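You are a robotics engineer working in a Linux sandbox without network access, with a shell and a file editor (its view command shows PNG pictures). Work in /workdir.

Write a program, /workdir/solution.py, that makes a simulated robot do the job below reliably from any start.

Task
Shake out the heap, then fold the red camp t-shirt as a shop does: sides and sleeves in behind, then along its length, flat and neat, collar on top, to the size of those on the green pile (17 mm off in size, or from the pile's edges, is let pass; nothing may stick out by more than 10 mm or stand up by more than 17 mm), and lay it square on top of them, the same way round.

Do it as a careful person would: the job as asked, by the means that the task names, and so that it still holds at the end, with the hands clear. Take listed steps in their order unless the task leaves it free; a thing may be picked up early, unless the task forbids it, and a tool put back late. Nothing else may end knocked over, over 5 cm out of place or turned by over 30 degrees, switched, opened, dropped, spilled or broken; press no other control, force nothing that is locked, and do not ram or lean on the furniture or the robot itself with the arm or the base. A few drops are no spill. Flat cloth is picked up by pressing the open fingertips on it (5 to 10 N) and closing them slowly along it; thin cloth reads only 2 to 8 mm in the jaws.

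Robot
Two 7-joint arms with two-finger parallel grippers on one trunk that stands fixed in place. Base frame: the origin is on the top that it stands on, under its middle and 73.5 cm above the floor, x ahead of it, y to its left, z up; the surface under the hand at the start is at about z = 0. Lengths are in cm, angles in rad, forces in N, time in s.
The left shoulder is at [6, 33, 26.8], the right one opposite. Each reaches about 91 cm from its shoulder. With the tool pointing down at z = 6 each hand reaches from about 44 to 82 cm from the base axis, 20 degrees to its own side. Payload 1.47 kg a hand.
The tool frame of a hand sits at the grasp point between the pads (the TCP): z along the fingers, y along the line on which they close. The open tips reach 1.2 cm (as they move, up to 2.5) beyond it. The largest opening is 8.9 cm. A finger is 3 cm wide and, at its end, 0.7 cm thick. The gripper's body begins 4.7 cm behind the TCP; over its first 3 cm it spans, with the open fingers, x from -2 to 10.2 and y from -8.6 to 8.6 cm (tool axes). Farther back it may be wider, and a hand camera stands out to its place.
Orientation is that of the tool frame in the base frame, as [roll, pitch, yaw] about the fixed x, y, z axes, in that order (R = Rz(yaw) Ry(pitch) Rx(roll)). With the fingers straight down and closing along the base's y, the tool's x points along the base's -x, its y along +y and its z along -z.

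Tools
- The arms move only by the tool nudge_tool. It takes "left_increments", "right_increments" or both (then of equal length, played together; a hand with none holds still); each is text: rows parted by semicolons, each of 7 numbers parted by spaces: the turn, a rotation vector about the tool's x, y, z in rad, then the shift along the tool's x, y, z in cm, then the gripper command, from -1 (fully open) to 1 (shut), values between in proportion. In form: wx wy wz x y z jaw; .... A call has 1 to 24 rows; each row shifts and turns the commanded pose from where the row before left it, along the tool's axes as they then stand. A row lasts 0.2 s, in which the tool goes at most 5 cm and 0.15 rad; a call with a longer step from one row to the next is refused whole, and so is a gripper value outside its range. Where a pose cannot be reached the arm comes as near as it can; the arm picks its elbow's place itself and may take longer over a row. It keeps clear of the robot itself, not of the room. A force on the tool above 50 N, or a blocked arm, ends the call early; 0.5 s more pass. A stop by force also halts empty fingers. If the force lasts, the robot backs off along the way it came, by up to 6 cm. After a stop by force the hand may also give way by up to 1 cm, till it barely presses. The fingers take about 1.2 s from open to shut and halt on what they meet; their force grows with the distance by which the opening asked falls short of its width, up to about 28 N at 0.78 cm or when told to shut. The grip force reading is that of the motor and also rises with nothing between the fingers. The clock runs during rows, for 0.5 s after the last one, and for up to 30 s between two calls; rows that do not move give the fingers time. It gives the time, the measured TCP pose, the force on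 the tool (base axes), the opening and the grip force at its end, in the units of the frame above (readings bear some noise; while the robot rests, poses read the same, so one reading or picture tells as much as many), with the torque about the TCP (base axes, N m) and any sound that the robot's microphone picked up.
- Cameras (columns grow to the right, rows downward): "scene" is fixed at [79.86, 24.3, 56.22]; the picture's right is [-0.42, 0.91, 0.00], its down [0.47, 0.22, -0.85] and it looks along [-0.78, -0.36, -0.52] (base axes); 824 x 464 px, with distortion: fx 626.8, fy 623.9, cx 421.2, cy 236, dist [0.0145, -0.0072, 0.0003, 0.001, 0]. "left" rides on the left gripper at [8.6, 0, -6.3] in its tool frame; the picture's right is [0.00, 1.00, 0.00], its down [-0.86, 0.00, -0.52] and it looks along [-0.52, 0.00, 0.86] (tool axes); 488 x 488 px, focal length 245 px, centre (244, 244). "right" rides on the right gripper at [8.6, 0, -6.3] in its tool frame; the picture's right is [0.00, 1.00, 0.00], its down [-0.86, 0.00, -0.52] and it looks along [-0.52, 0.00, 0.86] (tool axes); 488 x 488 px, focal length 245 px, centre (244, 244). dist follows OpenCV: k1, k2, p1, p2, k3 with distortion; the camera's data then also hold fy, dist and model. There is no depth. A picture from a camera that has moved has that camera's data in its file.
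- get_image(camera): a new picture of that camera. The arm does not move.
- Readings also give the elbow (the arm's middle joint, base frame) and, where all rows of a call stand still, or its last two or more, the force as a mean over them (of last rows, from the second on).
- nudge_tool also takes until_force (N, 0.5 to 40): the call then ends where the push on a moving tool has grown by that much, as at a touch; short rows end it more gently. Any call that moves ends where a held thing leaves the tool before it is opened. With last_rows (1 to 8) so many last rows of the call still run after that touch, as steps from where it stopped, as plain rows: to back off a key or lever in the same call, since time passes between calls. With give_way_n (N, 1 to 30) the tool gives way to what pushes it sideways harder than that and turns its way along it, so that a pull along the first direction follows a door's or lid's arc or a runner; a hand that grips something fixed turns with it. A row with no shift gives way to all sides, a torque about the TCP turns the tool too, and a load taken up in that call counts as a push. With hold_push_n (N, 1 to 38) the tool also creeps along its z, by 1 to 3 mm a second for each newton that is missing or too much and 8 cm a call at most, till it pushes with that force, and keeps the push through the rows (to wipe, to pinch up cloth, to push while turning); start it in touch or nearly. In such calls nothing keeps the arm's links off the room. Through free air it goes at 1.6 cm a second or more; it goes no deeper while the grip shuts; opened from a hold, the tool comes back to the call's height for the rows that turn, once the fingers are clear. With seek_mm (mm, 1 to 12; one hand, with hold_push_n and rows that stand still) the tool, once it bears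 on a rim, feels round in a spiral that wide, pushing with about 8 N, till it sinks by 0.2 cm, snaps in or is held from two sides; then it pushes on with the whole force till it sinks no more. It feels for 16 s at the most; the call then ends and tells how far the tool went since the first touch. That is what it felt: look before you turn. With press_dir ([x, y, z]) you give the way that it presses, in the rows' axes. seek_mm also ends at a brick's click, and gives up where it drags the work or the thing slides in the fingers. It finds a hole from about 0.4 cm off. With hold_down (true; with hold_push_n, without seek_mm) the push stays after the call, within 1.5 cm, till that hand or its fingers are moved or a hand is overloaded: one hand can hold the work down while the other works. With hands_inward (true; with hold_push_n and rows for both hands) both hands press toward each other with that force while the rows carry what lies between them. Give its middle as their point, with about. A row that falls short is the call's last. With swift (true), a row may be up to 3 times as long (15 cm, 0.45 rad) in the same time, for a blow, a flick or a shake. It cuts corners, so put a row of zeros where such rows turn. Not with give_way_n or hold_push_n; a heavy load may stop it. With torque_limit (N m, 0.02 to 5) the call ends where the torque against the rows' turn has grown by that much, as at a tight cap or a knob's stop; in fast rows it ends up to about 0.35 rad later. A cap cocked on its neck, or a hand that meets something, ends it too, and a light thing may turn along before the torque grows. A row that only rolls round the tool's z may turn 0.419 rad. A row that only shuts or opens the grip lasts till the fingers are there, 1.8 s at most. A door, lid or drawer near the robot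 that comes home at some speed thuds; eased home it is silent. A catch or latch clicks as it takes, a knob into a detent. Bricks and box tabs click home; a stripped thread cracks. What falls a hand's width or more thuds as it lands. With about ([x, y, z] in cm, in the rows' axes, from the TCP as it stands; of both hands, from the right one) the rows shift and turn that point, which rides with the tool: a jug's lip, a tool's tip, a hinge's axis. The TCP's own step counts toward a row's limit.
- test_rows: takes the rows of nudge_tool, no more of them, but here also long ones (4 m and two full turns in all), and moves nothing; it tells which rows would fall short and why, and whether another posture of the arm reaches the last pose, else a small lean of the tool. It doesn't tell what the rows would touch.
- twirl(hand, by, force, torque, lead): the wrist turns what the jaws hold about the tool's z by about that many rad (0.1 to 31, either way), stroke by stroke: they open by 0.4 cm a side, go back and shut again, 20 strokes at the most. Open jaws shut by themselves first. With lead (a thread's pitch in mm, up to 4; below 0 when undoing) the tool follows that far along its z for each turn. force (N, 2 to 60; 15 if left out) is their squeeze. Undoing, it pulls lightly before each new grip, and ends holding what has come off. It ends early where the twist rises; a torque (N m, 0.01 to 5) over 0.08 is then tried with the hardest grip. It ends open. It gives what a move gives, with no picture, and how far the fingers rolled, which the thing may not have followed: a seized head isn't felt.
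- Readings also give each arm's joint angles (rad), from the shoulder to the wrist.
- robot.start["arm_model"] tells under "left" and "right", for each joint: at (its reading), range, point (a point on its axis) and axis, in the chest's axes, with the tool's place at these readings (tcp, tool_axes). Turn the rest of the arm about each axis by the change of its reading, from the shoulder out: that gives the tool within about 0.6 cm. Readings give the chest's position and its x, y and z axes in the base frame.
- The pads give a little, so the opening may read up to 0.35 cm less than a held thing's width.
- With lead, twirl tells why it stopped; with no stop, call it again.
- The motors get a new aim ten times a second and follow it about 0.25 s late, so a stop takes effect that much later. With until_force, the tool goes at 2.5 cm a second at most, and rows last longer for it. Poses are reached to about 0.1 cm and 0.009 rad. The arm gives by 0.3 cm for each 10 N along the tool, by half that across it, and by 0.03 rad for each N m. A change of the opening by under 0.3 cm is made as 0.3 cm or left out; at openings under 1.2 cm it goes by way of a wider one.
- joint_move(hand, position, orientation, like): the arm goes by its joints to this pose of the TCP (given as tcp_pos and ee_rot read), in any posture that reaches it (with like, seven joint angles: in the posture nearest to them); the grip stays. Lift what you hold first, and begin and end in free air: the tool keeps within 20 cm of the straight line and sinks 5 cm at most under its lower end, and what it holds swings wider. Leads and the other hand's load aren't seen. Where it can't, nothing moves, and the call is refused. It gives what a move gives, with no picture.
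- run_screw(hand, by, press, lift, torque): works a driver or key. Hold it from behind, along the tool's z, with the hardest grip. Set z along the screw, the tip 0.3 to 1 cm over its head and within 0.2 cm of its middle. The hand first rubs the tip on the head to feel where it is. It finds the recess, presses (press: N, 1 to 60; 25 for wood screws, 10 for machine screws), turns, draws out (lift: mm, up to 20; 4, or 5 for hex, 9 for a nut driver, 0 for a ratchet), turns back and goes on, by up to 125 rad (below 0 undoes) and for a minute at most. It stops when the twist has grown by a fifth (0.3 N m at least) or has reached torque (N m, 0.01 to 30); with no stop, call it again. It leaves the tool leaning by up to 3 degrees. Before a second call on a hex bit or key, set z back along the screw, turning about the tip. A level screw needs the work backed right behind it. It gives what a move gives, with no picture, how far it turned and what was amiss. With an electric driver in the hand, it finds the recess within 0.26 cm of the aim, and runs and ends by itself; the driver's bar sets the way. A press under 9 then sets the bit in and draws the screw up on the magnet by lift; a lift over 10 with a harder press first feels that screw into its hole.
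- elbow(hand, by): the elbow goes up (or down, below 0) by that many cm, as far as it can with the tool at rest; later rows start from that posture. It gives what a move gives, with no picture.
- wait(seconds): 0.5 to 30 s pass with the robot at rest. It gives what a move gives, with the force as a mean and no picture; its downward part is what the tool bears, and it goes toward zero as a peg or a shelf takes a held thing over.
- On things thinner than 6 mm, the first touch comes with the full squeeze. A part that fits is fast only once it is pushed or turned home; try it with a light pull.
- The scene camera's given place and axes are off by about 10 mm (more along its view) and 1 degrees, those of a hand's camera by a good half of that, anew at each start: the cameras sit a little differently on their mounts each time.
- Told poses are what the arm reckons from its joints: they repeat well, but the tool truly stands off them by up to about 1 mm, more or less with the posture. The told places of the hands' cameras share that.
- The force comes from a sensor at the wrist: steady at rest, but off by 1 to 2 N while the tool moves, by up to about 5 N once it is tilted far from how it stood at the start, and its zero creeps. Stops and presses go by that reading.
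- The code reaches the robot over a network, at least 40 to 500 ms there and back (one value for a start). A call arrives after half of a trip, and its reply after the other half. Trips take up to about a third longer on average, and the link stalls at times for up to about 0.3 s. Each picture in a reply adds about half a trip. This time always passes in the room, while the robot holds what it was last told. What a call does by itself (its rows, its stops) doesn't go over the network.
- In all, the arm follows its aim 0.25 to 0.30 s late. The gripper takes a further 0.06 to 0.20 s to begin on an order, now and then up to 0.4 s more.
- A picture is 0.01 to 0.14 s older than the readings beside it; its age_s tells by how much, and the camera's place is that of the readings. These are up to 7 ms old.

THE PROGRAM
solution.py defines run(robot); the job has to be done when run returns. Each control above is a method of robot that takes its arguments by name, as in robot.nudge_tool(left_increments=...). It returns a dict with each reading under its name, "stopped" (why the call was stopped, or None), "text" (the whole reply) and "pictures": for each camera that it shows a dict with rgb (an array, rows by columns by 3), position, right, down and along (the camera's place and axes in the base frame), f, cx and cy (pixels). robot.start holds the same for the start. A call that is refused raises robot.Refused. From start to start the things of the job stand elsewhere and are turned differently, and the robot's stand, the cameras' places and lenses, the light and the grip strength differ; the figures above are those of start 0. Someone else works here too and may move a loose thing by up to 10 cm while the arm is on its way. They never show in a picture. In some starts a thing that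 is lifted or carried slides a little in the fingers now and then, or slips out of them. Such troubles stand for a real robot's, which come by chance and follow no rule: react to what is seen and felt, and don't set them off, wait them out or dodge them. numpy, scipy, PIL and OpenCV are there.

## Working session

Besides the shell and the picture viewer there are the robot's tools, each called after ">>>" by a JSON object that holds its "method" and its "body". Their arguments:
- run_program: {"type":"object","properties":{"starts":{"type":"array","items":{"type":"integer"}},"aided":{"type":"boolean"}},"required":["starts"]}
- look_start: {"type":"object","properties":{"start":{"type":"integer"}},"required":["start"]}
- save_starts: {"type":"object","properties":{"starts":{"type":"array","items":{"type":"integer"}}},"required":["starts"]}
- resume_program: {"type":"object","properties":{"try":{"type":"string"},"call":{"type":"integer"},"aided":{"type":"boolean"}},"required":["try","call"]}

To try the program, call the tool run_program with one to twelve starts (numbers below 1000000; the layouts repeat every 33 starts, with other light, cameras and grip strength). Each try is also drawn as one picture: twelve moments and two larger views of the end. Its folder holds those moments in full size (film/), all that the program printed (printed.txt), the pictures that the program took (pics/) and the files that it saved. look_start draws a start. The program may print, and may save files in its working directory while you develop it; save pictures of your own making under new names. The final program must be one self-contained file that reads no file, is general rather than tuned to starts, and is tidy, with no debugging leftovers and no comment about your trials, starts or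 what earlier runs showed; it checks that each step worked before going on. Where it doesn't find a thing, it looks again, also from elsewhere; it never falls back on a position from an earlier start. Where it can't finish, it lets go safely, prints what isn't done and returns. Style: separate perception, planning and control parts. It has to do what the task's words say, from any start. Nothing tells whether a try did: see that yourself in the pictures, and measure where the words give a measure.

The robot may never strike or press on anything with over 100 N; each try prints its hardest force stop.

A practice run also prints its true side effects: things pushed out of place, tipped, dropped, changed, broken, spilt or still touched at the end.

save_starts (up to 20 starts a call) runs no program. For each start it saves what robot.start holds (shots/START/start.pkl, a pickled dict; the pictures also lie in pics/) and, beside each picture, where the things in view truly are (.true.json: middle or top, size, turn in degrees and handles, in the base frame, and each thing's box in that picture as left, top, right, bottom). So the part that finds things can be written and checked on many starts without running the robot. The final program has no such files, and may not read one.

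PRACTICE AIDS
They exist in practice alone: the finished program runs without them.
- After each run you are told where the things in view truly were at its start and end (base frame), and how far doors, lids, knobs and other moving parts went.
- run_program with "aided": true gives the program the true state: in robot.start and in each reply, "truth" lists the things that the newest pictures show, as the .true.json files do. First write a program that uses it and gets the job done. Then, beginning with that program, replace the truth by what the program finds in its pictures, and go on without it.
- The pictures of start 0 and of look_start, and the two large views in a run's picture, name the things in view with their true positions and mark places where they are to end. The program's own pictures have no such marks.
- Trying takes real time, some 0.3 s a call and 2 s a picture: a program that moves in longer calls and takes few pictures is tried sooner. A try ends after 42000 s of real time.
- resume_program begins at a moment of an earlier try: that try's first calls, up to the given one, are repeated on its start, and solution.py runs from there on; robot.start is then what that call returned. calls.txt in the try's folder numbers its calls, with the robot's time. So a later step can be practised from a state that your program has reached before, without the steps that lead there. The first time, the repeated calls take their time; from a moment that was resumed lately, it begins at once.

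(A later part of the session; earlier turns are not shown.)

View /workdir/dev/m.png

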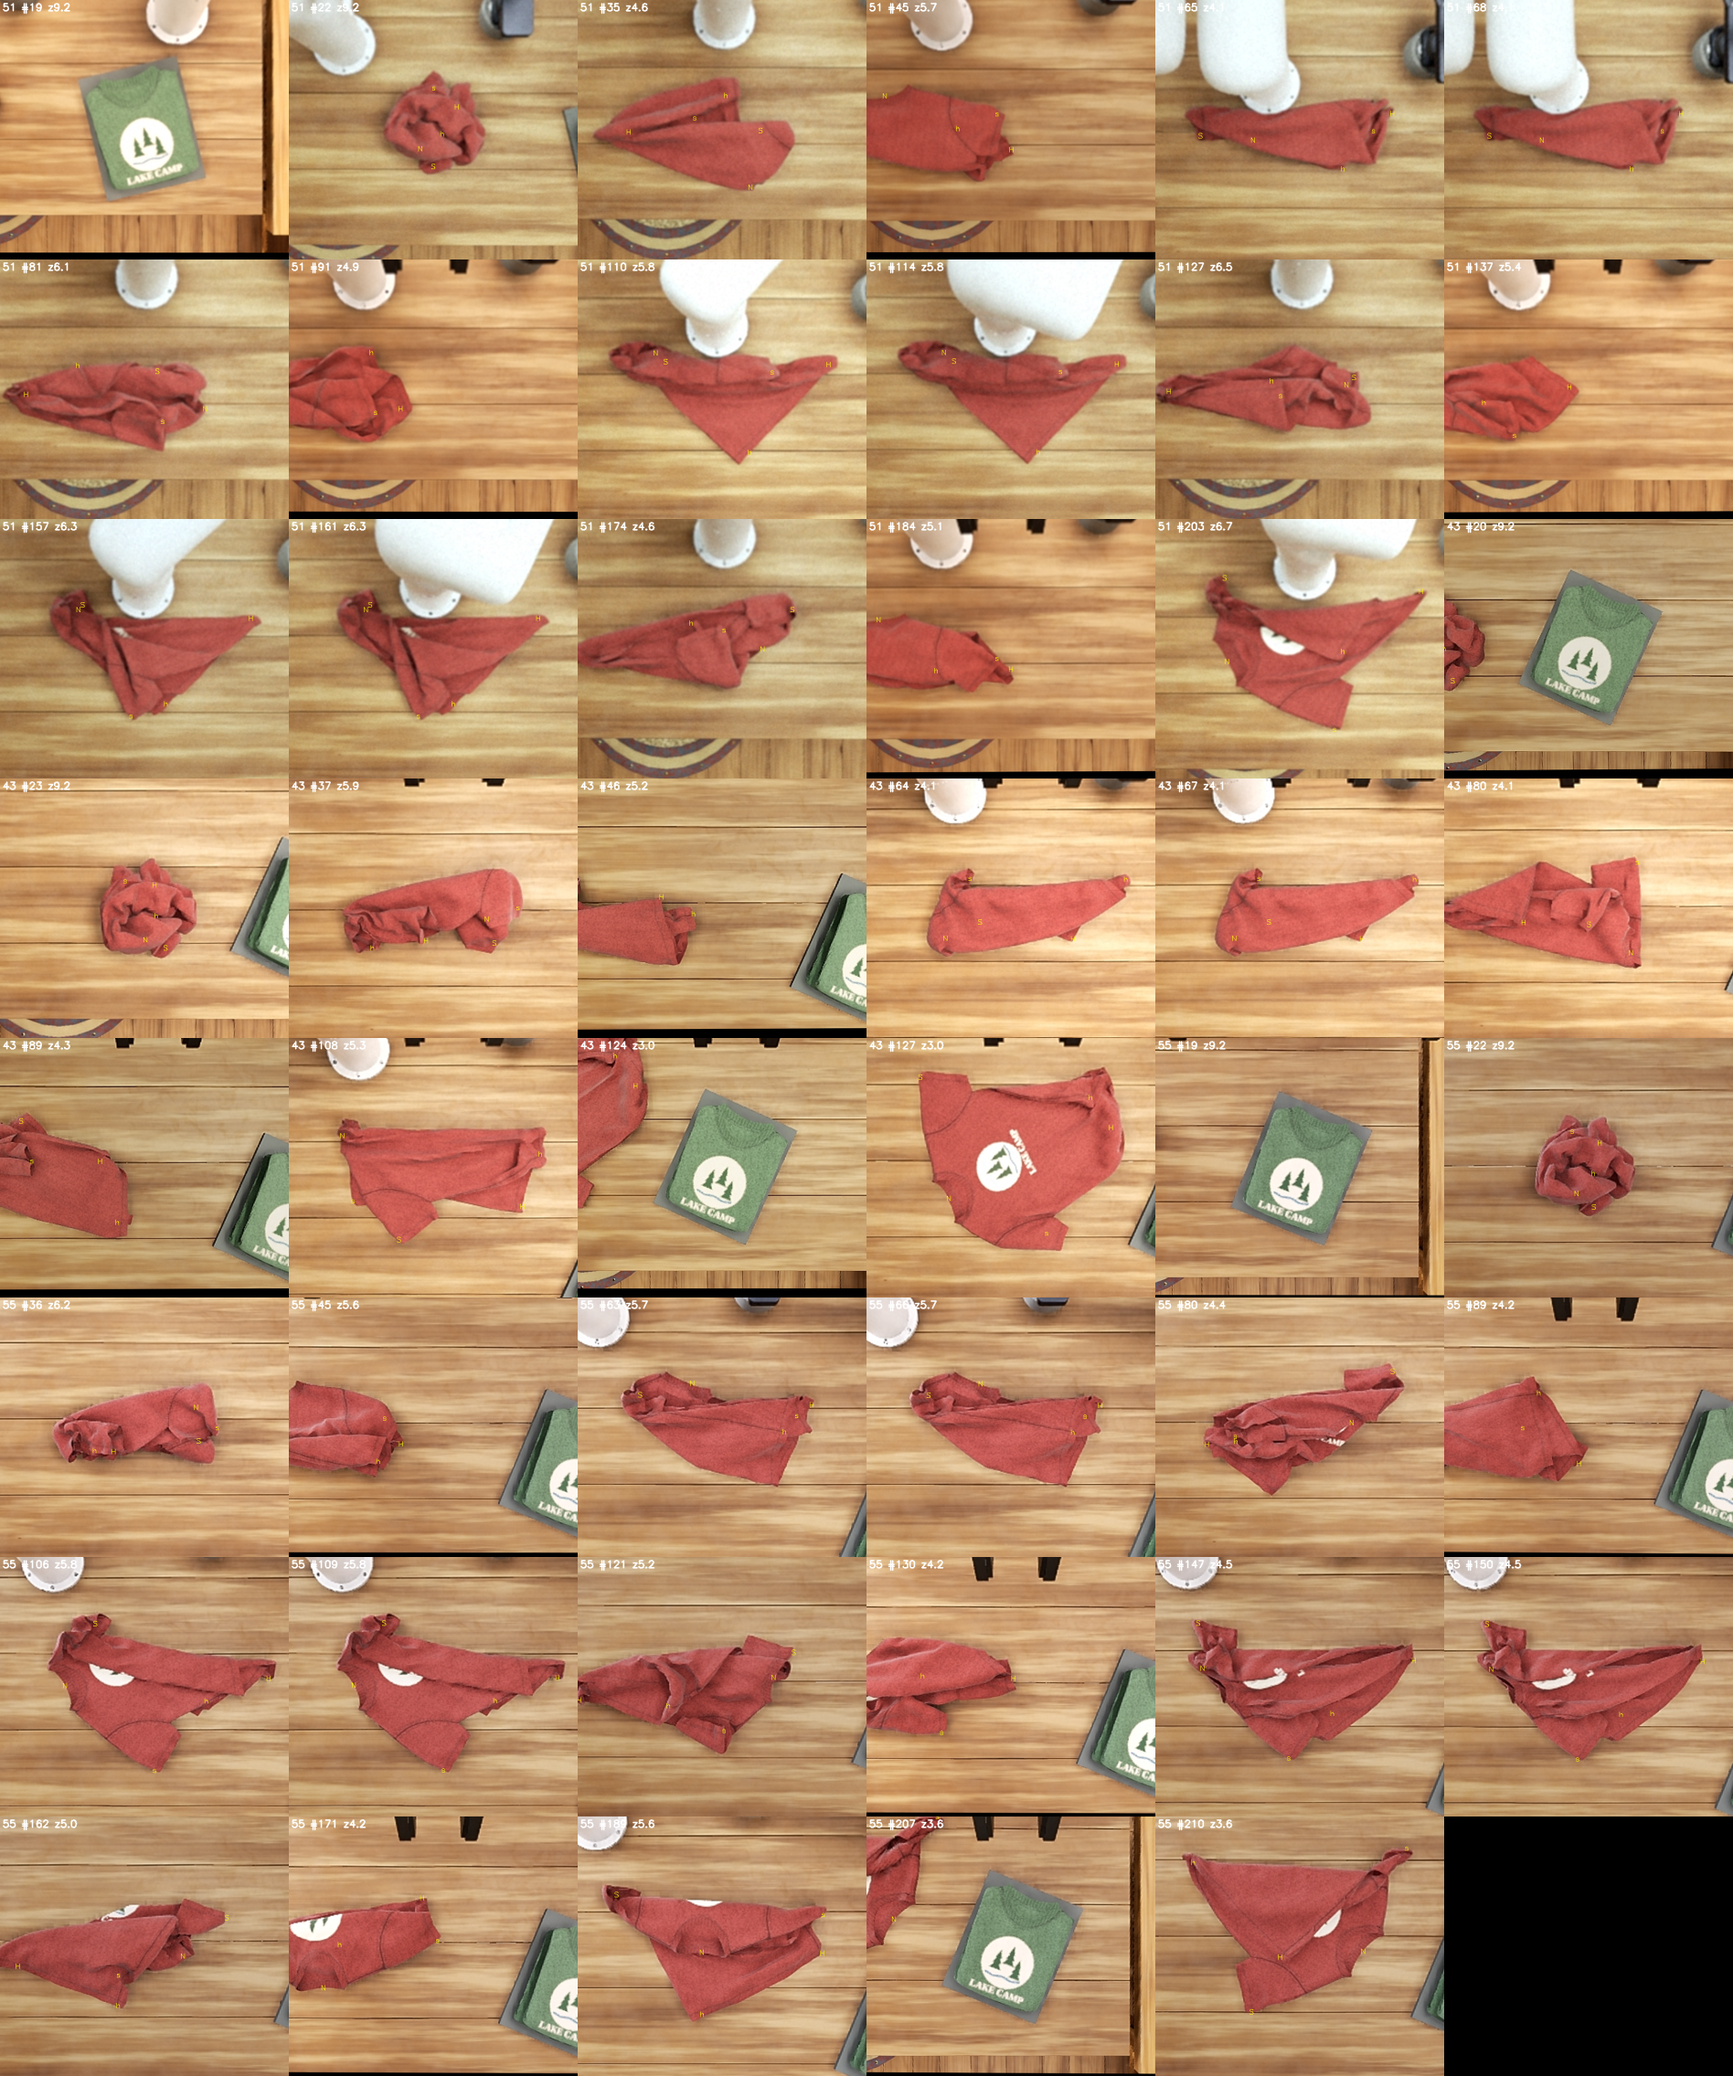

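```bash
cd /workdir; wc -l src/*.py dev/wrap.py dev/spy.py; cat src/a_head.py; cat src/f_job.py
```

```text
   72 src/a_head.py
  218 src/b_maps.py
  206 src/c_things.py
  107 src/d0_pose.py
   77 src/d1_sites.py
  331 src/d2_moves.py
  201 src/e_control.py
  324 src/f_job.py
   42 dev/wrap.py
   35 dev/spy.py
 1613 total
"""Shake out the red t-shirt, fold it as a shop does and lay it on the green pile.

Lengths are in cm and angles in rad, in the robot's base frame. The file has four parts:
perception (pictures to maps and poses), planning (where to grip and which way to go),
control (hand motions) and the job, which ties them together and checks every step.
"""
import math
from contextlib import suppress
from dataclasses import dataclass, replace
from itertools import product
from typing import Callable

import cv2
import numpy as np
from scipy import ndimage
from scipy.optimize import least_squares
from scipy.spatial.transform import Rotation

LEFT, RIGHT = HANDS = ("left", "right")
SIDE = {LEFT: 1, RIGHT: -1}
SHOULDER = {LEFT: np.array([6.0, 33.0]), RIGHT: np.array([6.0, -33.0])}
rad = math.radians


class Setback(Exception):
    """A step did not go as planned."""


class Lost(Exception):
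    """Something that the job needs cannot be found."""


class Miss(Setback):
    """The fingers shut on nothing."""


def unit(v):
    return np.asarray(v, float) / (np.linalg.norm(v) + 1e-9)


def perp(v):
    return np.array([-v[1], v[0]])


def heading(v):
    return math.atan2(v[1], v[0])


def direction(angle):
    return np.array([math.cos(angle), math.sin(angle)])


def near_angle(angle, reference, period):
    return angle + period * round((reference - angle) / period)


def dense(polygon, step=1.0):
    """Evenly spaced points round a polygon."""
    ends = zip(polygon, np.roll(polygon, -1, axis=0))
    return np.vstack([np.linspace(a, b, math.ceil(np.linalg.norm(b - a) / step), endpoint=False) for a, b in ends])


def mirrored(half):
    """The closed, symmetric polygon of which one half is given."""
    half = np.array(half, float)
    return np.vstack([half, half[::-1] * [-1, 1]])


def other(hand):
    return LEFT if hand == RIGHT else RIGHT


# ---------------------------------------------------------------- the job

ATTEMPTS = 25
PATIENCE, TIME_LIMIT = 2000.0, 2600.0  # s; until then a flaw means folding anew, and a new attempt may begin
RIM = 0.45  # a folded shirt's rounded edges reach this far beyond what is seen of its top, and its collar three times as far


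class Job:
    """The steps of the job. Each begins with a look that checks what the step before has left."""

    def __init__(self, robot):
        self.hands = Hands(robot)
        self.mounts = self.table = self.room = self.airing = self.folding = self.spread = self.view = None
        self.places, self.flaws = {}, {}

    # looking

    def survey(self):
        pictures = []
        for leg in SURVEY:
            self.hands.travel(leg)
            pictures += [(hand, self.hands.picture(hand)) for hand in HANDS]
        self.mounts = calibrate(pictures)
        views = [View(hand, picture, self.mounts[hand]) for hand, picture in pictures]
        self.table = find_table(views)
        for colour in ("red", "green"):
            found = filter(None, (find_cloth(view, 4.0, colour, grow(self.table, 3)) for view in views))
            best = max(found, key=lambda cloth: (cloth.whole, area(cloth.mask)), default=None)
            self.places[colour] = best.middle() if best else np.array(LOOKOUTS[0], float)

    def look(self, xy, height, turn):
        hand = LEFT if xy[1] > 14 or RIGHT in self.hands.shut() else RIGHT
        self.hands.travel({hand: view_pose((*xy, height), SIDE[hand] * math.pi + turn)})
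        self.view = View(hand, self.hands.picture(hand), self.mounts[hand])
        return self.view

    def seek(self, colour, z, height, turn=0.0):
        """Finds a shirt from straight above, where it was last or else from other places."""
        for xy in [self.places[colour]] + LOOKOUTS:
            cloth = find_cloth(self.look(xy, height, turn), z, colour, grow(self.table, 6))
            for _ in range(2):
                if cloth and not (cloth.whole and np.linalg.norm(cloth.middle() - xy) < height / 7):
                    xy = cloth.middle()
                    cloth = find_cloth(self.look(xy, height, turn), z, colour, grow(self.table, 6))
            if cloth:
                self.places[colour] = np.asarray(xy, float)
                return cloth
        raise Lost(f"no {colour} cloth is to be seen on the table")

    def shirt(self, site, z, height=58.0):
        return self.seek("red", z, height, heading(site.ahead))

    def locate_pile(self):
        for turn in (0.0, 0.6, -0.6):
            cloth = self.seek("green", PILE_TOP - 0.6, 50.0, turn)
            if cloth.whole and 280 < area(cloth.mask) < 520 and area(cloth.printed) > 25:
                box = cloth.folded_box(cloth.toward_print())
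                pile = Box(box.at(0, -RIM), box.ahead, box.width + 2 * RIM, box.length + 3 * RIM)
                if not self.room or pile.size_error(self.room.pile) < 1.2:
                    self.room = Room(self.table, pile)
                    return
        raise Setback("the top of the green pile is not in full view")

    def flat_shirt(self, sides=HANDS):
        """The shirt as it lies on its front at the folding site, and how much of its outline is in place."""
        cloth = self.shirt(self.folding, 0.5)
        share = 0.0
        hem = self.spread.frame() if self.spread else find_hem(cloth, -self.folding.ahead)
        if cloth.shows_front():
            raise Setback("the shirt lies on its back")
        if hem:
            self.spread, share = fit_spread(cloth, hem, self.table, sides)
        return cloth, share

    def demand(self, what, error, limit):
        """Asks for neatness. Once time is short a flaw is only noted, so that the shirt still ends folded."""
        if error > limit:
            self.flaws[what] = f"{what} is {error:.1f} cm off"
            if self.hands.time() < PATIENCE:
                raise Setback(self.flaws[what])

    # opening out

    def take(self, moves):
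        return self.hands.take(move for move in moves if self.room.admits(move.preview()))

    def release(self, ways, steps):
        self.hands.release([retreats(hand, self.hands.pose(hand), way, steps, self.room) for hand, way in ways.items()])

    def persist(self, step, *arguments):
        """Repeats a step whose pinch has missed, each time deeper into the cloth."""
        for depth in (0.0, 0.5, 1.0):
            try:
                return step(*arguments, depth)
            except Miss:
                continue
        raise Setback("the fingers do not get hold of the cloth")

    def trail(self, depth):
        """Lifts the shirt by its leftmost tip, shakes it and trails it, which swaps its sides.

        Tells whether once is enough: that tip was a true corner, and the sides were not known to be right.
        """
        cloth = self.shirt(self.airing, 1.0)
        enough = area(cloth.mask) > 750 and not self.spread
        self.hands.carry(self.take(bundle_lifts(cloth, self.airing, self.room, depth)))
        self.places["red"], self.spread = self.airing.at(-4, 15), None
        if LEFT in self.hands.shut():
            raise Setback("the shirt had to be fetched with the left hand")
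        self.hands.shake(12.0)
        self.hands.carry(trail_legs(self.airing, self.hands.pose(RIGHT).yaw), slack=10.0)
        return enough

    def take_far_tip(self, depth):
        holding = self.hands.pose(RIGHT)
        view = self.look(self.airing.at(10, 15), 50.0, heading(self.airing.ahead))
        cloth = find_cloth(view, 0.6, "red", grow(self.table, 6))
        if not cloth:
            raise Setback("the shirt has not come along")
        corner = cloth.corner(lambda points: np.linalg.norm(points - holding.xy, axis=1))
        self.hands.carry(self.take(tip_lifts(corner, holding, self.airing, depth)))

    def take_sleeves(self, depth):
        """The draped shirt's farthest tip is a sleeve; of its near corners the other sleeve is the farther from it."""
        cloth = self.shirt(self.airing, 0.6)
        far = cloth.corner(lambda points: self.airing.local(points)[:, 1] + 0.3 * np.abs(self.airing.local(points)[:, 0]))
        ends = [cloth.corner(lambda points: points @ (self.airing.outward(hand) - 0.5 * self.airing.ahead)) for hand in HANDS]
        near = max(ends, key=lambda end: np.linalg.norm(end[0] - far[0]))
        self.hands.carry(self.take(corner_lifts([far, near], self.airing, CORNER_HANG, depth)))

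    def take_hem(self, depth):
        cloth = self.shirt(self.airing, 0.6)
        hem = find_hem(cloth, self.airing.ahead)
        if not hem:
            raise Setback("the hem does not lie free")
        self.hands.carry(self.take(hem_lifts(cloth, hem, self.folding, depth)))

    def drape(self, site, widest, hang):
        """Stretches and shakes the shirt that hangs from both hands, and lays it down toward the robot."""
        self.hands.stretch(parted(self.hands.poses(HANDS), widest), 1.8)
        width = self.hands.width()
        self.hands.shake(7.0)
        self.hands.raise_elbows()
        self.hands.carry(lay_legs(site, self.hands.poses(HANDS), width, hang), step=3.6, slack=6.0)
        self.release({hand: -site.ahead for hand in HANDS}, sweep_off(3.2))
        self.places["red"], self.spread = site.at(0, hang / 2), None

    def open_out(self):
        """From any state to one in which the hem lies free on the far side."""
        if not self.persist(self.trail):
            self.release({RIGHT: self.airing.outward(RIGHT)}, sweep_off(2.0))
            self.persist(self.trail)
        self.persist(self.take_far_tip)
        self.drape(self.airing, 47.0, CORNER_HANG)
        cloth = self.shirt(self.airing, 0.6)
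        if not find_hem(cloth, self.airing.ahead):
            if cloth.shows_front():
                raise Setback("the shirt would come to lie on its back")
            if area(cloth.mask) < 650:
                raise Setback("the shirt has not come open")
            self.persist(self.take_sleeves)
            self.drape(self.airing, 47.0, CORNER_HANG)

    def pull_sleeves(self, depth):
        cloth, _ = self.flat_shirt()
        lift, goals = self.take(sleeve_pulls(cloth, self.spread, self.room, depth))
        self.hands.carry([lift])
        self.hands.stretch(goals, 1.1)
        self.release({hand: self.spread.frame().outward(hand) for hand in HANDS}, sweep_off(3.0))

    def smooth_out(self):
        """Draws the sleeves out, twice at the most; a tip that stays tucked under is hidden by the folds."""
        for least_cover in (0.93, 0.86, 0.55):
            cloth, share = self.flat_shirt()
            if share < 0.8 or np.linalg.norm(self.spread.axes[1]) < 0.965:
                raise Setback("the shirt does not lie flat")
            if sleeve_cover(cloth, self.spread, self.table) > least_cover:
                return
            if least_cover > 0.8:
                self.persist(self.pull_sleeves)
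        raise Setback("a sleeve does not lie flat")

    def lay_flat(self):
        self.persist(self.take_hem)
        self.drape(self.folding, 28.8, HEM_HANG)
        self.smooth_out()

    # folding

    def fold_side(self, side, depth):
        half = self.room.pile.width / 2
        cloth, _ = self.flat_shirt(HANDS if side == RIGHT else [LEFT])
        if side == LEFT:
            errors = half_widths(cloth, self.spread.frame(), RIGHT) - half
            self.demand("the first side", np.abs(errors).max(), 1.6)
            half -= np.clip(np.median(errors), -0.8, 0.8)
        self.hands.carry(self.take(side_folds(cloth, self.spread, side, half, self.room, depth)), step=3.5)
        self.release({hand: -self.spread.frame().outward(side) for hand in HANDS}, sweep_off(2.2))

    def strip(self):
        cloth = self.shirt(self.folding, 0.8)
        strip = find_strip(cloth, self.spread.frame().ahead)
        self.demand("the width", abs(strip.width - self.room.pile.width), 1.7)
        return cloth, strip

    def draw_in(self, depth):
        """Where the shoulders hang over the table's edge, draws the strip back."""
        cloth, strip = self.strip()
        hem = strip.at(0, -strip.length / 2)
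        shoulders = np.array([hem + (LENGTH - 2) * strip.ahead + 7.5 * strip.outward(hand) for hand in HANDS])
        overhang = -sample(self.room.to_edge, shoulders).min()
        if overhang > 1.0:
            self.hands.carry(self.take(strip_draws(cloth, strip, overhang + 1.0, depth)), step=1.5)
            self.release({hand: -strip.ahead for hand in HANDS}, sweep_off(2.0))

    def fold_length(self, depth):
        cloth, strip = self.strip()
        self.hands.carry(self.take(length_folds(cloth, strip, self.room, depth)), step=3.5)
        self.places["red"] = (self.hands.pose(LEFT).xy + self.hands.pose(RIGHT).xy) / 2 + 8 * strip.ahead
        self.release({hand: -strip.ahead for hand in HANDS}, sweep_off(4.0))

    def packet(self, z, ahead):
        cloth = self.seek("red", z, 40.5 + z)
        if not cloth.shows_front():
            raise Setback("the shirt's front is not on top")
        packet = cloth.folded_box(ahead)
        self.demand("an edge", cloth.jut(packet), 1.0)
        return cloth, packet

    def stack(self, depth):
        self.locate_pile()
        cloth, packet = self.packet(1.8, self.spread.frame().ahead)
        self.demand("the size", replace(packet, length=packet.length - 0.5).size_error(self.room.pile), 1.8)
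        lift = self.take(packet_lifts(cloth, packet, depth))
        held, pile = self.hands.poses(HANDS), self.room.pile
        self.hands.carry(lift, step=3.5)
        legs = self.hands.first_reachable(stackings(packet, held, pile))
        self.places["red"] = pile.centre
        self.hands.carry(legs[:2], step=3.0)
        self.hands.raise_elbows()
        self.hands.carry(legs[2:], step=2.0)
        self.release({hand: pile.outward(hand) for hand in HANDS}, UNHOOK)

    def check_landing(self):
        if np.linalg.norm(self.seek("red", PILE_TOP + 1.8, PILE_TOP + 42.3).middle() - self.room.pile.centre) > 3.0:
            raise Setback("the shirt has not come to lie on the pile")

    def flatten(self):
        pile = self.room.pile
        places = pat_places(pile)
        for hand in sorted(HANDS, key=lambda hand: abs(np.linalg.norm(pile.centre - SHOULDER[hand]) - 45)):
            places = [pose.xy for pose in pat_poses(hand, pile, places) if not self.hands.pat(hand, pose)]

    def inspect(self):
        """Checks the stacked shirt against where the pile was, and against what is still to be seen of it."""
        self.flaws, pile = {}, self.room.pile
        cloth, packet = self.packet(PILE_TOP + 1.8, pile.ahead)
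        self.demand("the size", packet.size_error(pile), 1.5)
        self.demand("the place", np.abs(pile.local(packet.corners()) - pile.local(pile.corners())).max(), 1.6)
        green = find_cloth(self.view, PILE_TOP, "green", self.table & (distance_map(pile.centre) < 26))
        if green:
            self.demand("the pile's edge", -np.percentile(clearance(packet.mask())[green.mask], 1), 1.7)

    # the whole

    def attempt(self):
        if not self.room:
            self.locate_pile()
        self.airing = self.room.airing_site()
        self.open_out()
        with suppress(Setback):
            self.locate_pile()
        self.folding = self.room.folding_site()
        self.lay_flat()
        for side in (RIGHT, LEFT):
            self.persist(self.fold_side, side)
        self.persist(self.draw_in)
        self.persist(self.fold_length)
        self.persist(self.stack)
        self.check_landing()
        with suppress(Setback):
            self.flatten()
        self.inspect()

    def put_down(self):
        """Lays down what the hands still hold and takes them clear."""
        holding = [hand for hand in self.hands.shut() if hand not in self.hands.empty()]
        carrier = next((hand for hand in holding[::-1] if self.hands.pose(hand).tip[2] > 14), None)
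        for _ in range(3):
            try:
                others = [hand for hand in self.hands.shut() if hand != carrier]
                if others:
                    self.hands.open(others)
                self.hands.travel({})
                if carrier in self.hands.shut():
                    self.hands.move(put_down_legs(carrier, self.hands.pose(carrier), self.airing), slack=math.inf)
                    self.hands.open([carrier])
                    self.places["red"] = self.airing.at(0, 15)
                return self.hands.travel({})
            except Setback as setback:
                print("While letting go:", setback)


def run(robot):
    job = Job(robot)
    try:
        job.survey()
        for _ in range(ATTEMPTS):
            try:
                job.attempt()
                break
            except Setback as setback:
                if job.hands.time() > TIME_LIMIT:
                    raise
                print("Starting again:", setback)
                job.put_down()
        else:
            raise Setback("no attempt came to its end")
        flaws = ", ".join(job.flaws.values())
        print(f"Not done neatly: {flaws}." if flaws else "The red shirt lies folded on the green pile.")
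    except (Lost, Setback) as trouble:
        print(f"Not done, the shirt is not folded and stacked: {trouble}.")
    finally:
        job.put_down()
```

```bash
cd /workdir; cat src/b_maps.py src/c_things.py
```

```text
# ---------------------------------------------------------------- perception: maps

CELL = 0.2
ORIGIN = np.array([-6.0, -76.0])
MAP_SHAPE = (450, 760)
GRID = ORIGIN + CELL * np.moveaxis(np.indices(MAP_SHAPE), 0, -1)
CLEAR_ROWS = 282  # below this row a hand camera sees its own fingers
RED, GREEN, PALE = 0.5, -0.18, 0.33  # limits of View.tint and View.pallor


def to_cell(xy):
    """Column and row of a place on the map."""
    return ((np.asarray(xy) - ORIGIN) / CELL)[..., ::-1]


def to_place(cell):
    return np.asarray(cell, float)[..., ::-1] * CELL + ORIGIN


def sample(image, xy, outside=0.0):
    cell = to_cell(xy)
    return ndimage.map_coordinates(image, [cell[..., 1], cell[..., 0]], output=float, order=1, cval=outside)


def blur(image, cm):
    return cv2.GaussianBlur(image.astype(np.float32), (0, 0), cm / CELL)


def disc(cm):
    size = 2 * round(cm / CELL) + 1
    return cv2.getStructuringElement(cv2.MORPH_ELLIPSE, (size, size))


def grow(mask, cm):
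    return cv2.dilate(mask.astype(np.uint8), disc(cm)) > 0


def shrink(mask, cm):
    return cv2.erode(mask.astype(np.uint8), disc(cm)) > 0


def largest_patch(mask):
    count, labels, stats, _ = cv2.connectedComponentsWithStats(mask.astype(np.uint8))
    return labels == 1 + np.argmax(stats[1:, cv2.CC_STAT_AREA]) if count > 1 else mask


def hull(mask):
    filled = np.zeros(mask.shape, np.uint8)
    if mask.any():
        cv2.fillConvexPoly(filled, cv2.convexHull(cv2.findNonZero(mask.astype(np.uint8))), 1)
    return filled > 0


def area(mask):
    return float(np.count_nonzero(mask)) * CELL ** 2


def clearance(mask):
    """Distance to the mask's outline: positive inside, negative outside."""
    inside = cv2.distanceTransform(mask.astype(np.uint8), cv2.DIST_L2, 5)
    outside = cv2.distanceTransform((~mask).astype(np.uint8), cv2.DIST_L2, 5)
    return np.clip(CELL * np.where(mask, inside - 0.5, 0.5 - outside), -100, 100)


def distance_map(xy):
    return np.linalg.norm(GRID - xy, axis=-1)


def outline(mask):
    contours, _ = cv2.findContours(mask.astype(np.uint8), cv2.RETR_EXTERNAL, cv2.CHAIN_APPROX_NONE)
    return to_place(max(contours, key=len)[:, 0])


class View:
    """A hand camera's picture; mount is the camera's turn and shift from its told place."""

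    def __init__(self, hand, picture, mount):
        self.hand, self.picture, self.rgb = hand, picture, np.asarray(picture["rgb"])
        told = np.array([picture["right"], picture["down"], picture["along"]], float).T
        self.axes = told @ Rotation.from_rotvec(mount[:3]).as_matrix()
        self.eye = np.array(picture["position"], float) + told @ mount[3:]
        self.centre = np.array([picture["cx"], picture["cy"]]) - 0.5
        self.focal = picture["f"]

    def pixel(self, xy, z):
        local = (xy - self.eye[:2]) @ self.axes[:2] + (z - self.eye[2]) * self.axes[2]
        return self.centre + self.focal * local[..., :2] / np.maximum(local[..., 2:], 1e-3)

    def place(self, pixel, z):
        ray = (pixel - self.centre) / self.focal @ self.axes[:, :2].T + self.axes[:, 2]
        return self.eye[:2] + ray[..., :2] * (z - self.eye[2]) / ray[..., 2:]

    def from_above(self, image, z):
        """The image as a map of the plane at height z, and where that plane is in sight."""
        pixel = self.pixel(GRID, z).astype(np.float32)
        seen = (pixel > 1).all(-1) & (pixel < [image.shape[1] - 2, CLEAR_ROWS]).all(-1)
        pixel = np.clip(pixel, -5, 5000)
        return cv2.remap(image, pixel, None, cv2.INTER_LINEAR, borderMode=cv2.BORDER_REPLICATE), seen

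    def log_colour(self):
        return np.log(cv2.GaussianBlur(self.rgb.astype(np.float32), (0, 0), 0.6) + 6)

    def tint(self):
        """Positive on red and negative on green; wood, greys and shadows lie near zero."""
        colour = self.log_colour()
        tint = colour[..., 0] + colour[..., 2] - 2 * colour[..., 1]
        return tint - np.median(tint[:CLEAR_ROWS])

    def pallor(self):
        """Positive on white print, near or below zero on wood and on red cloth."""
        colour = self.log_colour()
        pallor = colour[..., 2] - colour[..., 0]
        return pallor - np.median(pallor[:CLEAR_ROWS])

    def grain(self):
        """The fine texture of the table's plane with even contrast, and where it is seen."""
        grey, seen = self.from_above(self.log_colour()[..., :2].mean(-1), 0.0)
        tint, _ = self.from_above(self.tint(), 0.0)
        fine = blur(grey, 0.2) - blur(grey, 1.0)
        cloth = grow(shrink((tint > RED) | (tint < GREEN), 1.0), 2.0)
        return fine / np.sqrt(blur(fine ** 2, 2.0) + 2e-5), seen & ~cloth


def grain_matches(first, second, reach):
    """Places at which two grain maps show the same wood: both places and a weight matrix."""
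    (a, seen_a), (b, seen_b) = first, second
    half, search = 20, round(reach / CELL)
    room = half + search
    usable = ndimage.minimum_filter(seen_a & seen_b, 2 * half + 1)
    usable[:room] = usable[-room:] = usable[:, :room] = usable[:, -room:] = False
    for row, col in np.argwhere(usable[::half, ::half]) * half:
        score = cv2.matchTemplate(b[row - room:row + room + 1, col - room:col + room + 1],
                                  a[row - half:row + half + 1, col - half:col + half + 1], cv2.TM_CCOEFF_NORMED)
        i, j = np.unravel_index(np.argmax(score), score.shape)
        if score[i, j] < 0.7 or not (0 < i < 2 * search and 0 < j < 2 * search):
            continue
        s = score[i - 1:i + 2, j - 1:j + 2]
        mixed = (s[0, 2] + s[2, 0] - s[0, 0] - s[2, 2]) / 4
        sharpness = np.array([[2 * s[1, 1] - s[0, 1] - s[2, 1], mixed], [mixed, 2 * s[1, 1] - s[1, 0] - s[1, 2]]])
        values, vectors = np.linalg.eigh(sharpness)
        if values[0] > 1e-3:
            peak = np.linalg.solve(sharpness, [(s[2, 1] - s[0, 1]) / 2, (s[1, 2] - s[1, 0]) / 2])
            place = GRID[row, col]
            yield place, place + CELL * (np.array([i, j]) - search + np.clip(peak, -1, 1)), \
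                vectors * np.sqrt(np.minimum(values / 0.1, 1)) @ vectors.T


def calibrate(pictures):
    """The mounts of both hand cameras that make the table's grain agree in all (hand, picture)."""
    spread = np.tile([0.012] * 3 + [0.6] * 3, 2)
    guess = np.zeros(12)

    def mounts_of(x):
        return dict(zip(HANDS, (x * spread).reshape(2, 6)))

    def views_of(x):
        return [View(hand, picture, mounts_of(x)[hand]) for hand, picture in pictures]

    for reach in (3.0, 1.0):
        views = views_of(guess)
        grains = [view.grain() for view in views]
        links = []
        for i in range(len(views)):
            for j in range(i):
                found = list(grain_matches(grains[i], grains[j], reach))
                if found:
                    a, b, weight = (np.array(column) for column in zip(*found))
                    links.append((i, j, views[i].pixel(a, 0.0), views[j].pixel(b, 0.0), weight))

        def misfit(x):
            now = views_of(x)
            gaps = [np.einsum("nij,nj->ni", weight, now[i].place(a, 0.0) - now[j].place(b, 0.0)).ravel()
                    for i, j, a, b, weight in links]
            return np.concatenate(gaps + [0.1 * x])

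        for tolerance in (0.1 * reach, 0.04):
            guess = least_squares(misfit, guess, loss="cauchy", f_scale=tolerance).x
    return mounts_of(guess)


def find_table(views):
    """Mask of the table top: the rectangle within which views from different places agree."""
    grains = [view.grain() for view in views]
    total, count = np.zeros(MAP_SHAPE), np.zeros(MAP_SHAPE)
    for i, (a, seen_a) in enumerate(grains):
        for b, seen_b in grains[:i]:
            both = seen_a & seen_b
            total += both * blur(a * b, 1.0) / np.sqrt(blur(a * a, 1.0) * blur(b * b, 1.0) + 1e-3)
            count += both
    agreement = total / np.maximum(count, 1)
    vote = np.where(count > 0, np.clip(agreement - 0.42, -0.3, 0.3), -0.01)
    for view in views:
        tint, seen = view.from_above(view.tint(), 3.0)
        for cloth in (tint > RED, tint < GREEN):
            vote[grow(largest_patch(shrink(cloth & seen, 1.0)), 4.0) & (vote < 0)] = 0.0
    mean = sum(grain * seen for grain, seen in grains) / np.maximum(sum(seen for _, seen in grains), 1)
    slope_x, slope_y = np.gradient(mean)
    turn = np.angle((((slope_x + 1j * slope_y) ** 2)[agreement > 0.6]).sum()) / 2
    axes = np.array([direction(turn), perp(direction(turn))])
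    steps = np.arange(-100, 100, 0.5)
    votes = sample(vote, np.stack(np.meshgrid(steps, steps, indexing="ij"), -1) @ axes)
    spans = [slice(0, len(steps)), slice(0, len(steps))]
    spans[1] = best_span(np.maximum(votes, -0.02).sum(0))
    for _ in range(3):
        spans[0] = best_span(votes[:, spans[1]].sum(1))
        spans[1] = best_span(votes[spans[0]].sum(0))
    along = GRID @ axes.T
    low, high = np.array([[steps[s.start], steps[s.stop - 1]] for s in spans]).T
    return ((along > low + 0.7) & (along < high - 0.7)).all(-1)


def best_span(values):
    """The slice of values with the greatest sum."""
    sums = np.concatenate([[0], np.cumsum(values)])
    stop = int(np.argmax(sums - np.minimum.accumulate(sums)))
    return slice(int(np.argmin(sums[:stop + 1])), max(stop, 1))


# ---------------------------------------------------------------- perception: pile and shirt

PILE_TOP = 5.1

# The outline of the flat shirt: across from its middle, and along from the hem.
HALF_WIDTH, LENGTH = 15.6, 42.0
SLEEVE_TIP = np.array([24.8, 32.0])
OUTLINE = dense(mirrored([[HALF_WIDTH, 0.0], [HALF_WIDTH, 26.0], [19.2, 24.4], SLEEVE_TIP, [13.4, 38.1],
                          [5.3, 41.1], [4.5, LENGTH], [1.8, 41.1]]))


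@dataclass
class Frame:
    """A place on the map with a direction; across counts to the left of ahead."""
    centre: np.ndarray
    ahead: np.ndarray

    def outward(self, hand):
        return SIDE[hand] * perp(self.ahead)

    def at(self, across, along):
        return self.centre + across * perp(self.ahead) + along * self.ahead

    def local(self, xy):
        return (xy - self.centre) @ np.array([perp(self.ahead), self.ahead]).T


@dataclass
class Box(Frame):
    width: float
    length: float

    def mask(self):
        return (np.abs(self.local(GRID)) < np.array([self.width, self.length]) / 2).all(-1)

    def corners(self):
        return np.array([self.at(a * self.width / 2, b * self.length / 2) for a, b in product((1, -1), repeat=2)])

    def size_error(self, model):
        return max(abs(self.width - model.width), abs(self.length - model.length))


@dataclass
class Cloth:
    """A shirt on the map: all of it, its white print, and whether the picture holds all of it."""
    mask: np.ndarray
    printed: np.ndarray
    whole: bool

    def middle(self):
        return GRID[self.mask].mean(0)

    def shows_front(self):
        return area(self.printed) > 9.0

    def edge(self, point, outward, band=1.2):
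        """The outermost place of the cloth on the line through a point."""
        offsets = GRID[self.mask] - point
        offsets = offsets[np.abs(offsets @ perp(outward)) < band]
        if not len(offsets):
            raise Setback("the shirt is not where it should be")
        return point + outward * (np.percentile(offsets @ outward, 99) + 0.2)

    def corner(self, merit):
        """The outline's point that is best in merit and sharpness, and the way into the cloth."""
        points, kernel = outline(self.mask), disc(3.5).astype(np.float32)
        bluntness = sample(cv2.filter2D(self.mask.astype(np.float32), -1, kernel / kernel.sum()), points)
        tip = points[np.argmax(merit(points) - 20 * bluntness)]
        return tip, unit(GRID[self.mask & (distance_map(tip) < 4)].mean(0) - tip)

    def box(self, ahead, play):
        """The tightest box round the cloth that points within play of the given way."""
        points = GRID[self.mask][::3]

        def box_for(turn, trim):
            axes = np.array([perp(direction(turn)), direction(turn)])
            low, high = np.percentile(points @ axes.T, [trim, 100 - trim], axis=0)
            return Box((low + high) / 2 @ axes, axes[1], *(high - low) * 100 / (100 - 2 * trim))

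        turns = heading(ahead) + np.arange(-play, play + 1e-6, rad(0.5))
        sizes = [box.width * box.length for box in (box_for(turn, 2.0) for turn in turns)]
        return box_for(turns[np.argmin(ndimage.gaussian_filter1d(sizes, 3))], 0.4)

    def straight_edges(self, box):
        """A folded shirt's right side, left side and fold in its box, each as places (along it, outward)."""
        across, along = box.local(outline(self.mask)).T
        sides, end = np.abs(along) < box.length / 2 - 3, np.abs(across) < box.width / 2 - 2.5
        edges = [(sides & (across < 0), -along, -across), (sides & (across > 0), along, across),
                 (end & (along > 0), -across, along)]
        if any(part.sum() < 10 for part, _, _ in edges):
            raise Setback("the folded shirt has no straight edges")
        return [(run[part], out[part]) for part, run, out in edges]

    def folded_box(self, ahead):
        """The box of a folded shirt whose collar points roughly against the given way."""
        box = self.box(ahead, rad(30))
        skew = np.mean([np.polyfit(run, out, 1)[0] for run, out in self.straight_edges(box)])
        return self.box(direction(heading(box.ahead) + skew), 0.0)

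    def toward_print(self):
        return GRID[self.printed].mean(0) - self.middle()

    def jut(self, box):
        """How far anything sticks out beyond a folded shirt's straight edges."""
        return max(np.percentile(out, 99) - np.median(out) for _, out in self.straight_edges(box))


def emblems(pale, dyed):
    """The broad pale patches that the dyed cloth surrounds for the most part."""
    patches = grow(shrink(pale, 0.6), 1.0)
    count, labels = cv2.connectedComponents(patches.astype(np.uint8))
    rims = np.where(ndimage.binary_fill_holes(pale & patches) | patches, 0, ndimage.maximum_filter(labels, 7))
    shares = np.bincount(rims.ravel(), dyed.ravel(), count) / np.maximum(np.bincount(rims.ravel(), minlength=count), 1)
    return patches & (shares > 0.5)[labels]


def find_cloth(view, z, colour, within):
    """The largest patch of red or green cloth, taken to lie at height z; None where there is none."""
    tint, seen = view.from_above(view.tint(), z)
    pallor, _ = view.from_above(view.pallor(), z)
    dyed = (tint > RED if colour == "red" else tint < GREEN) & seen & within
    dyed &= largest_patch(grow(shrink(dyed, 0.4), 1.0))
    pale = (pallor > PALE) & seen & ~dyed
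    mask = ndimage.binary_fill_holes(dyed | (grow(pale, 0.4) & grow(emblems(pale, dyed), 4.0) & hull(dyed)))
    mask = largest_patch(shrink(grow(mask, 0.4), 0.4))
    if area(mask) < 60:
        return None
    return Cloth(mask, pale & shrink(mask, 0.6), not (grow(mask, 0.6) & ~seen).any())


def find_hem(cloth, outward):
    """The hem's middle and the way into the body, where the cloth ends in a hem on the given side."""
    a, b = (cloth.corner(lambda points: points @ (outward + side * perp(outward)))[0] for side in (1, -1))
    inward, width = perp(unit(b - a)), np.linalg.norm(b - a)
    hem = Frame((a + b) / 2, -np.sign(inward @ outward) * inward)
    across, along = hem.local(outline(cloth.mask)).T
    rim = along[(np.abs(across) < width / 2 - 4) & (along < 12)]
    cuts = [across[np.abs(along - depth) < 0.3] for depth in (4, 11, 18)]
    if not (24 < width < 35 and len(rim) and all(len(cut) for cut in cuts)):
        return None
    tube = all(26 < np.ptp(cut) < 34 and abs(cut.max() + cut.min()) < 10 for cut in cuts)
    return hem if tube and np.ptp(rim) < 2.0 else None


@dataclass
class Spread:
    """The spread shirt: the middle of its hem, and the steps for 1 cm across and along it."""
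    hem: np.ndarray
    axes: np.ndarray

    def at(self, across, along):
        return self.hem + np.array([across, along]) @ self.axes

    def frame(self):
        return Frame(self.hem, unit(self.axes[1]))


def fit_spread(cloth, hem, table, sides=HANDS):
    """Lays the flat shirt's outline on the cloth; also gives the share of the body's outline that fits."""
    depth = clearance(cloth.mask)

    def spread_of(x):
        along = direction(x[2])
        return Spread(x[:2], np.array([(1 + x[3]) * perp(along) + x[5] * along, (1 + x[4]) * along]))

    def misfit(x):
        spread = spread_of(x)
        return np.concatenate([sample(depth, spread.hem + points @ spread.axes, -20.0), 12 * x[3:]])

    guess = np.array([*hem.centre, heading(hem.ahead), 0, 0, 0])
    unfolded = np.any([SIDE[side] * OUTLINE[:, 0] > -7 for side in sides], axis=0)
    points = OUTLINE[unfolded & (sample(table, hem.centre + OUTLINE @ spread_of(guess).axes) > 0.5)]
    for tolerance in (2.0, 0.7, 0.3):
        guess = least_squares(misfit, guess, loss="cauchy", f_scale=tolerance, x_scale=[1, 1] + [0.05] * 4).x
    body = (points[:, 1] < 22) | (np.abs(points[:, 0]) < 9)
    return spread_of(guess), float(np.mean(np.abs(misfit(guess)[:-3][body]) < 1.0))


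def sleeve_tip(cloth, spread, side):
    frame = spread.frame()
    way = frame.outward(side) + 0.3 * frame.ahead
    return cloth.corner(lambda points: 1.5 * points @ way - 50 * (frame.local(points)[:, 1] < 22))[0]


def sleeve_cover(cloth, spread, table):
    """How much of its place on the table the less spread sleeve covers, between 0 and 1."""
    corners = np.array([[HALF_WIDTH, 26.5], [19.0, 25.2], SLEEVE_TIP - [0.6, 0.2], [HALF_WIDTH, 36.2]])
    inside = np.vstack([dense(corners.mean(0) + (corners - corners.mean(0)) * share, 0.5) for share in (1.0, 0.8, 0.6)])
    return min(sample(cloth.mask | ~table, spread.hem + inside * [side, 1] @ spread.axes).mean() for side in (1, -1))


def find_strip(cloth, ahead):
    """The box of the shirt with its sides folded in, on the line through the middles of its two ends."""
    box = cloth.box(ahead, rad(20))
    hem, shoulders = (sum(cloth.edge(box.at(0, along), box.outward(hand), 2.5) for hand in HANDS) / 2
                      for along in (4 - box.length / 2, box.length / 2 - 8))
    axis = unit(shoulders - hem)
    box = cloth.box(axis, 0.0)
    return replace(box, centre=hem + axis * ((box.centre - hem) @ axis))


def half_widths(cloth, frame, side):
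    """How far a folded side lies from the shirt's middle, from the hem to the shoulder."""
    return np.array([abs(frame.local(cloth.edge(frame.at(0, along), frame.outward(side)))[0]) for along in range(2, 35, 2)])
```

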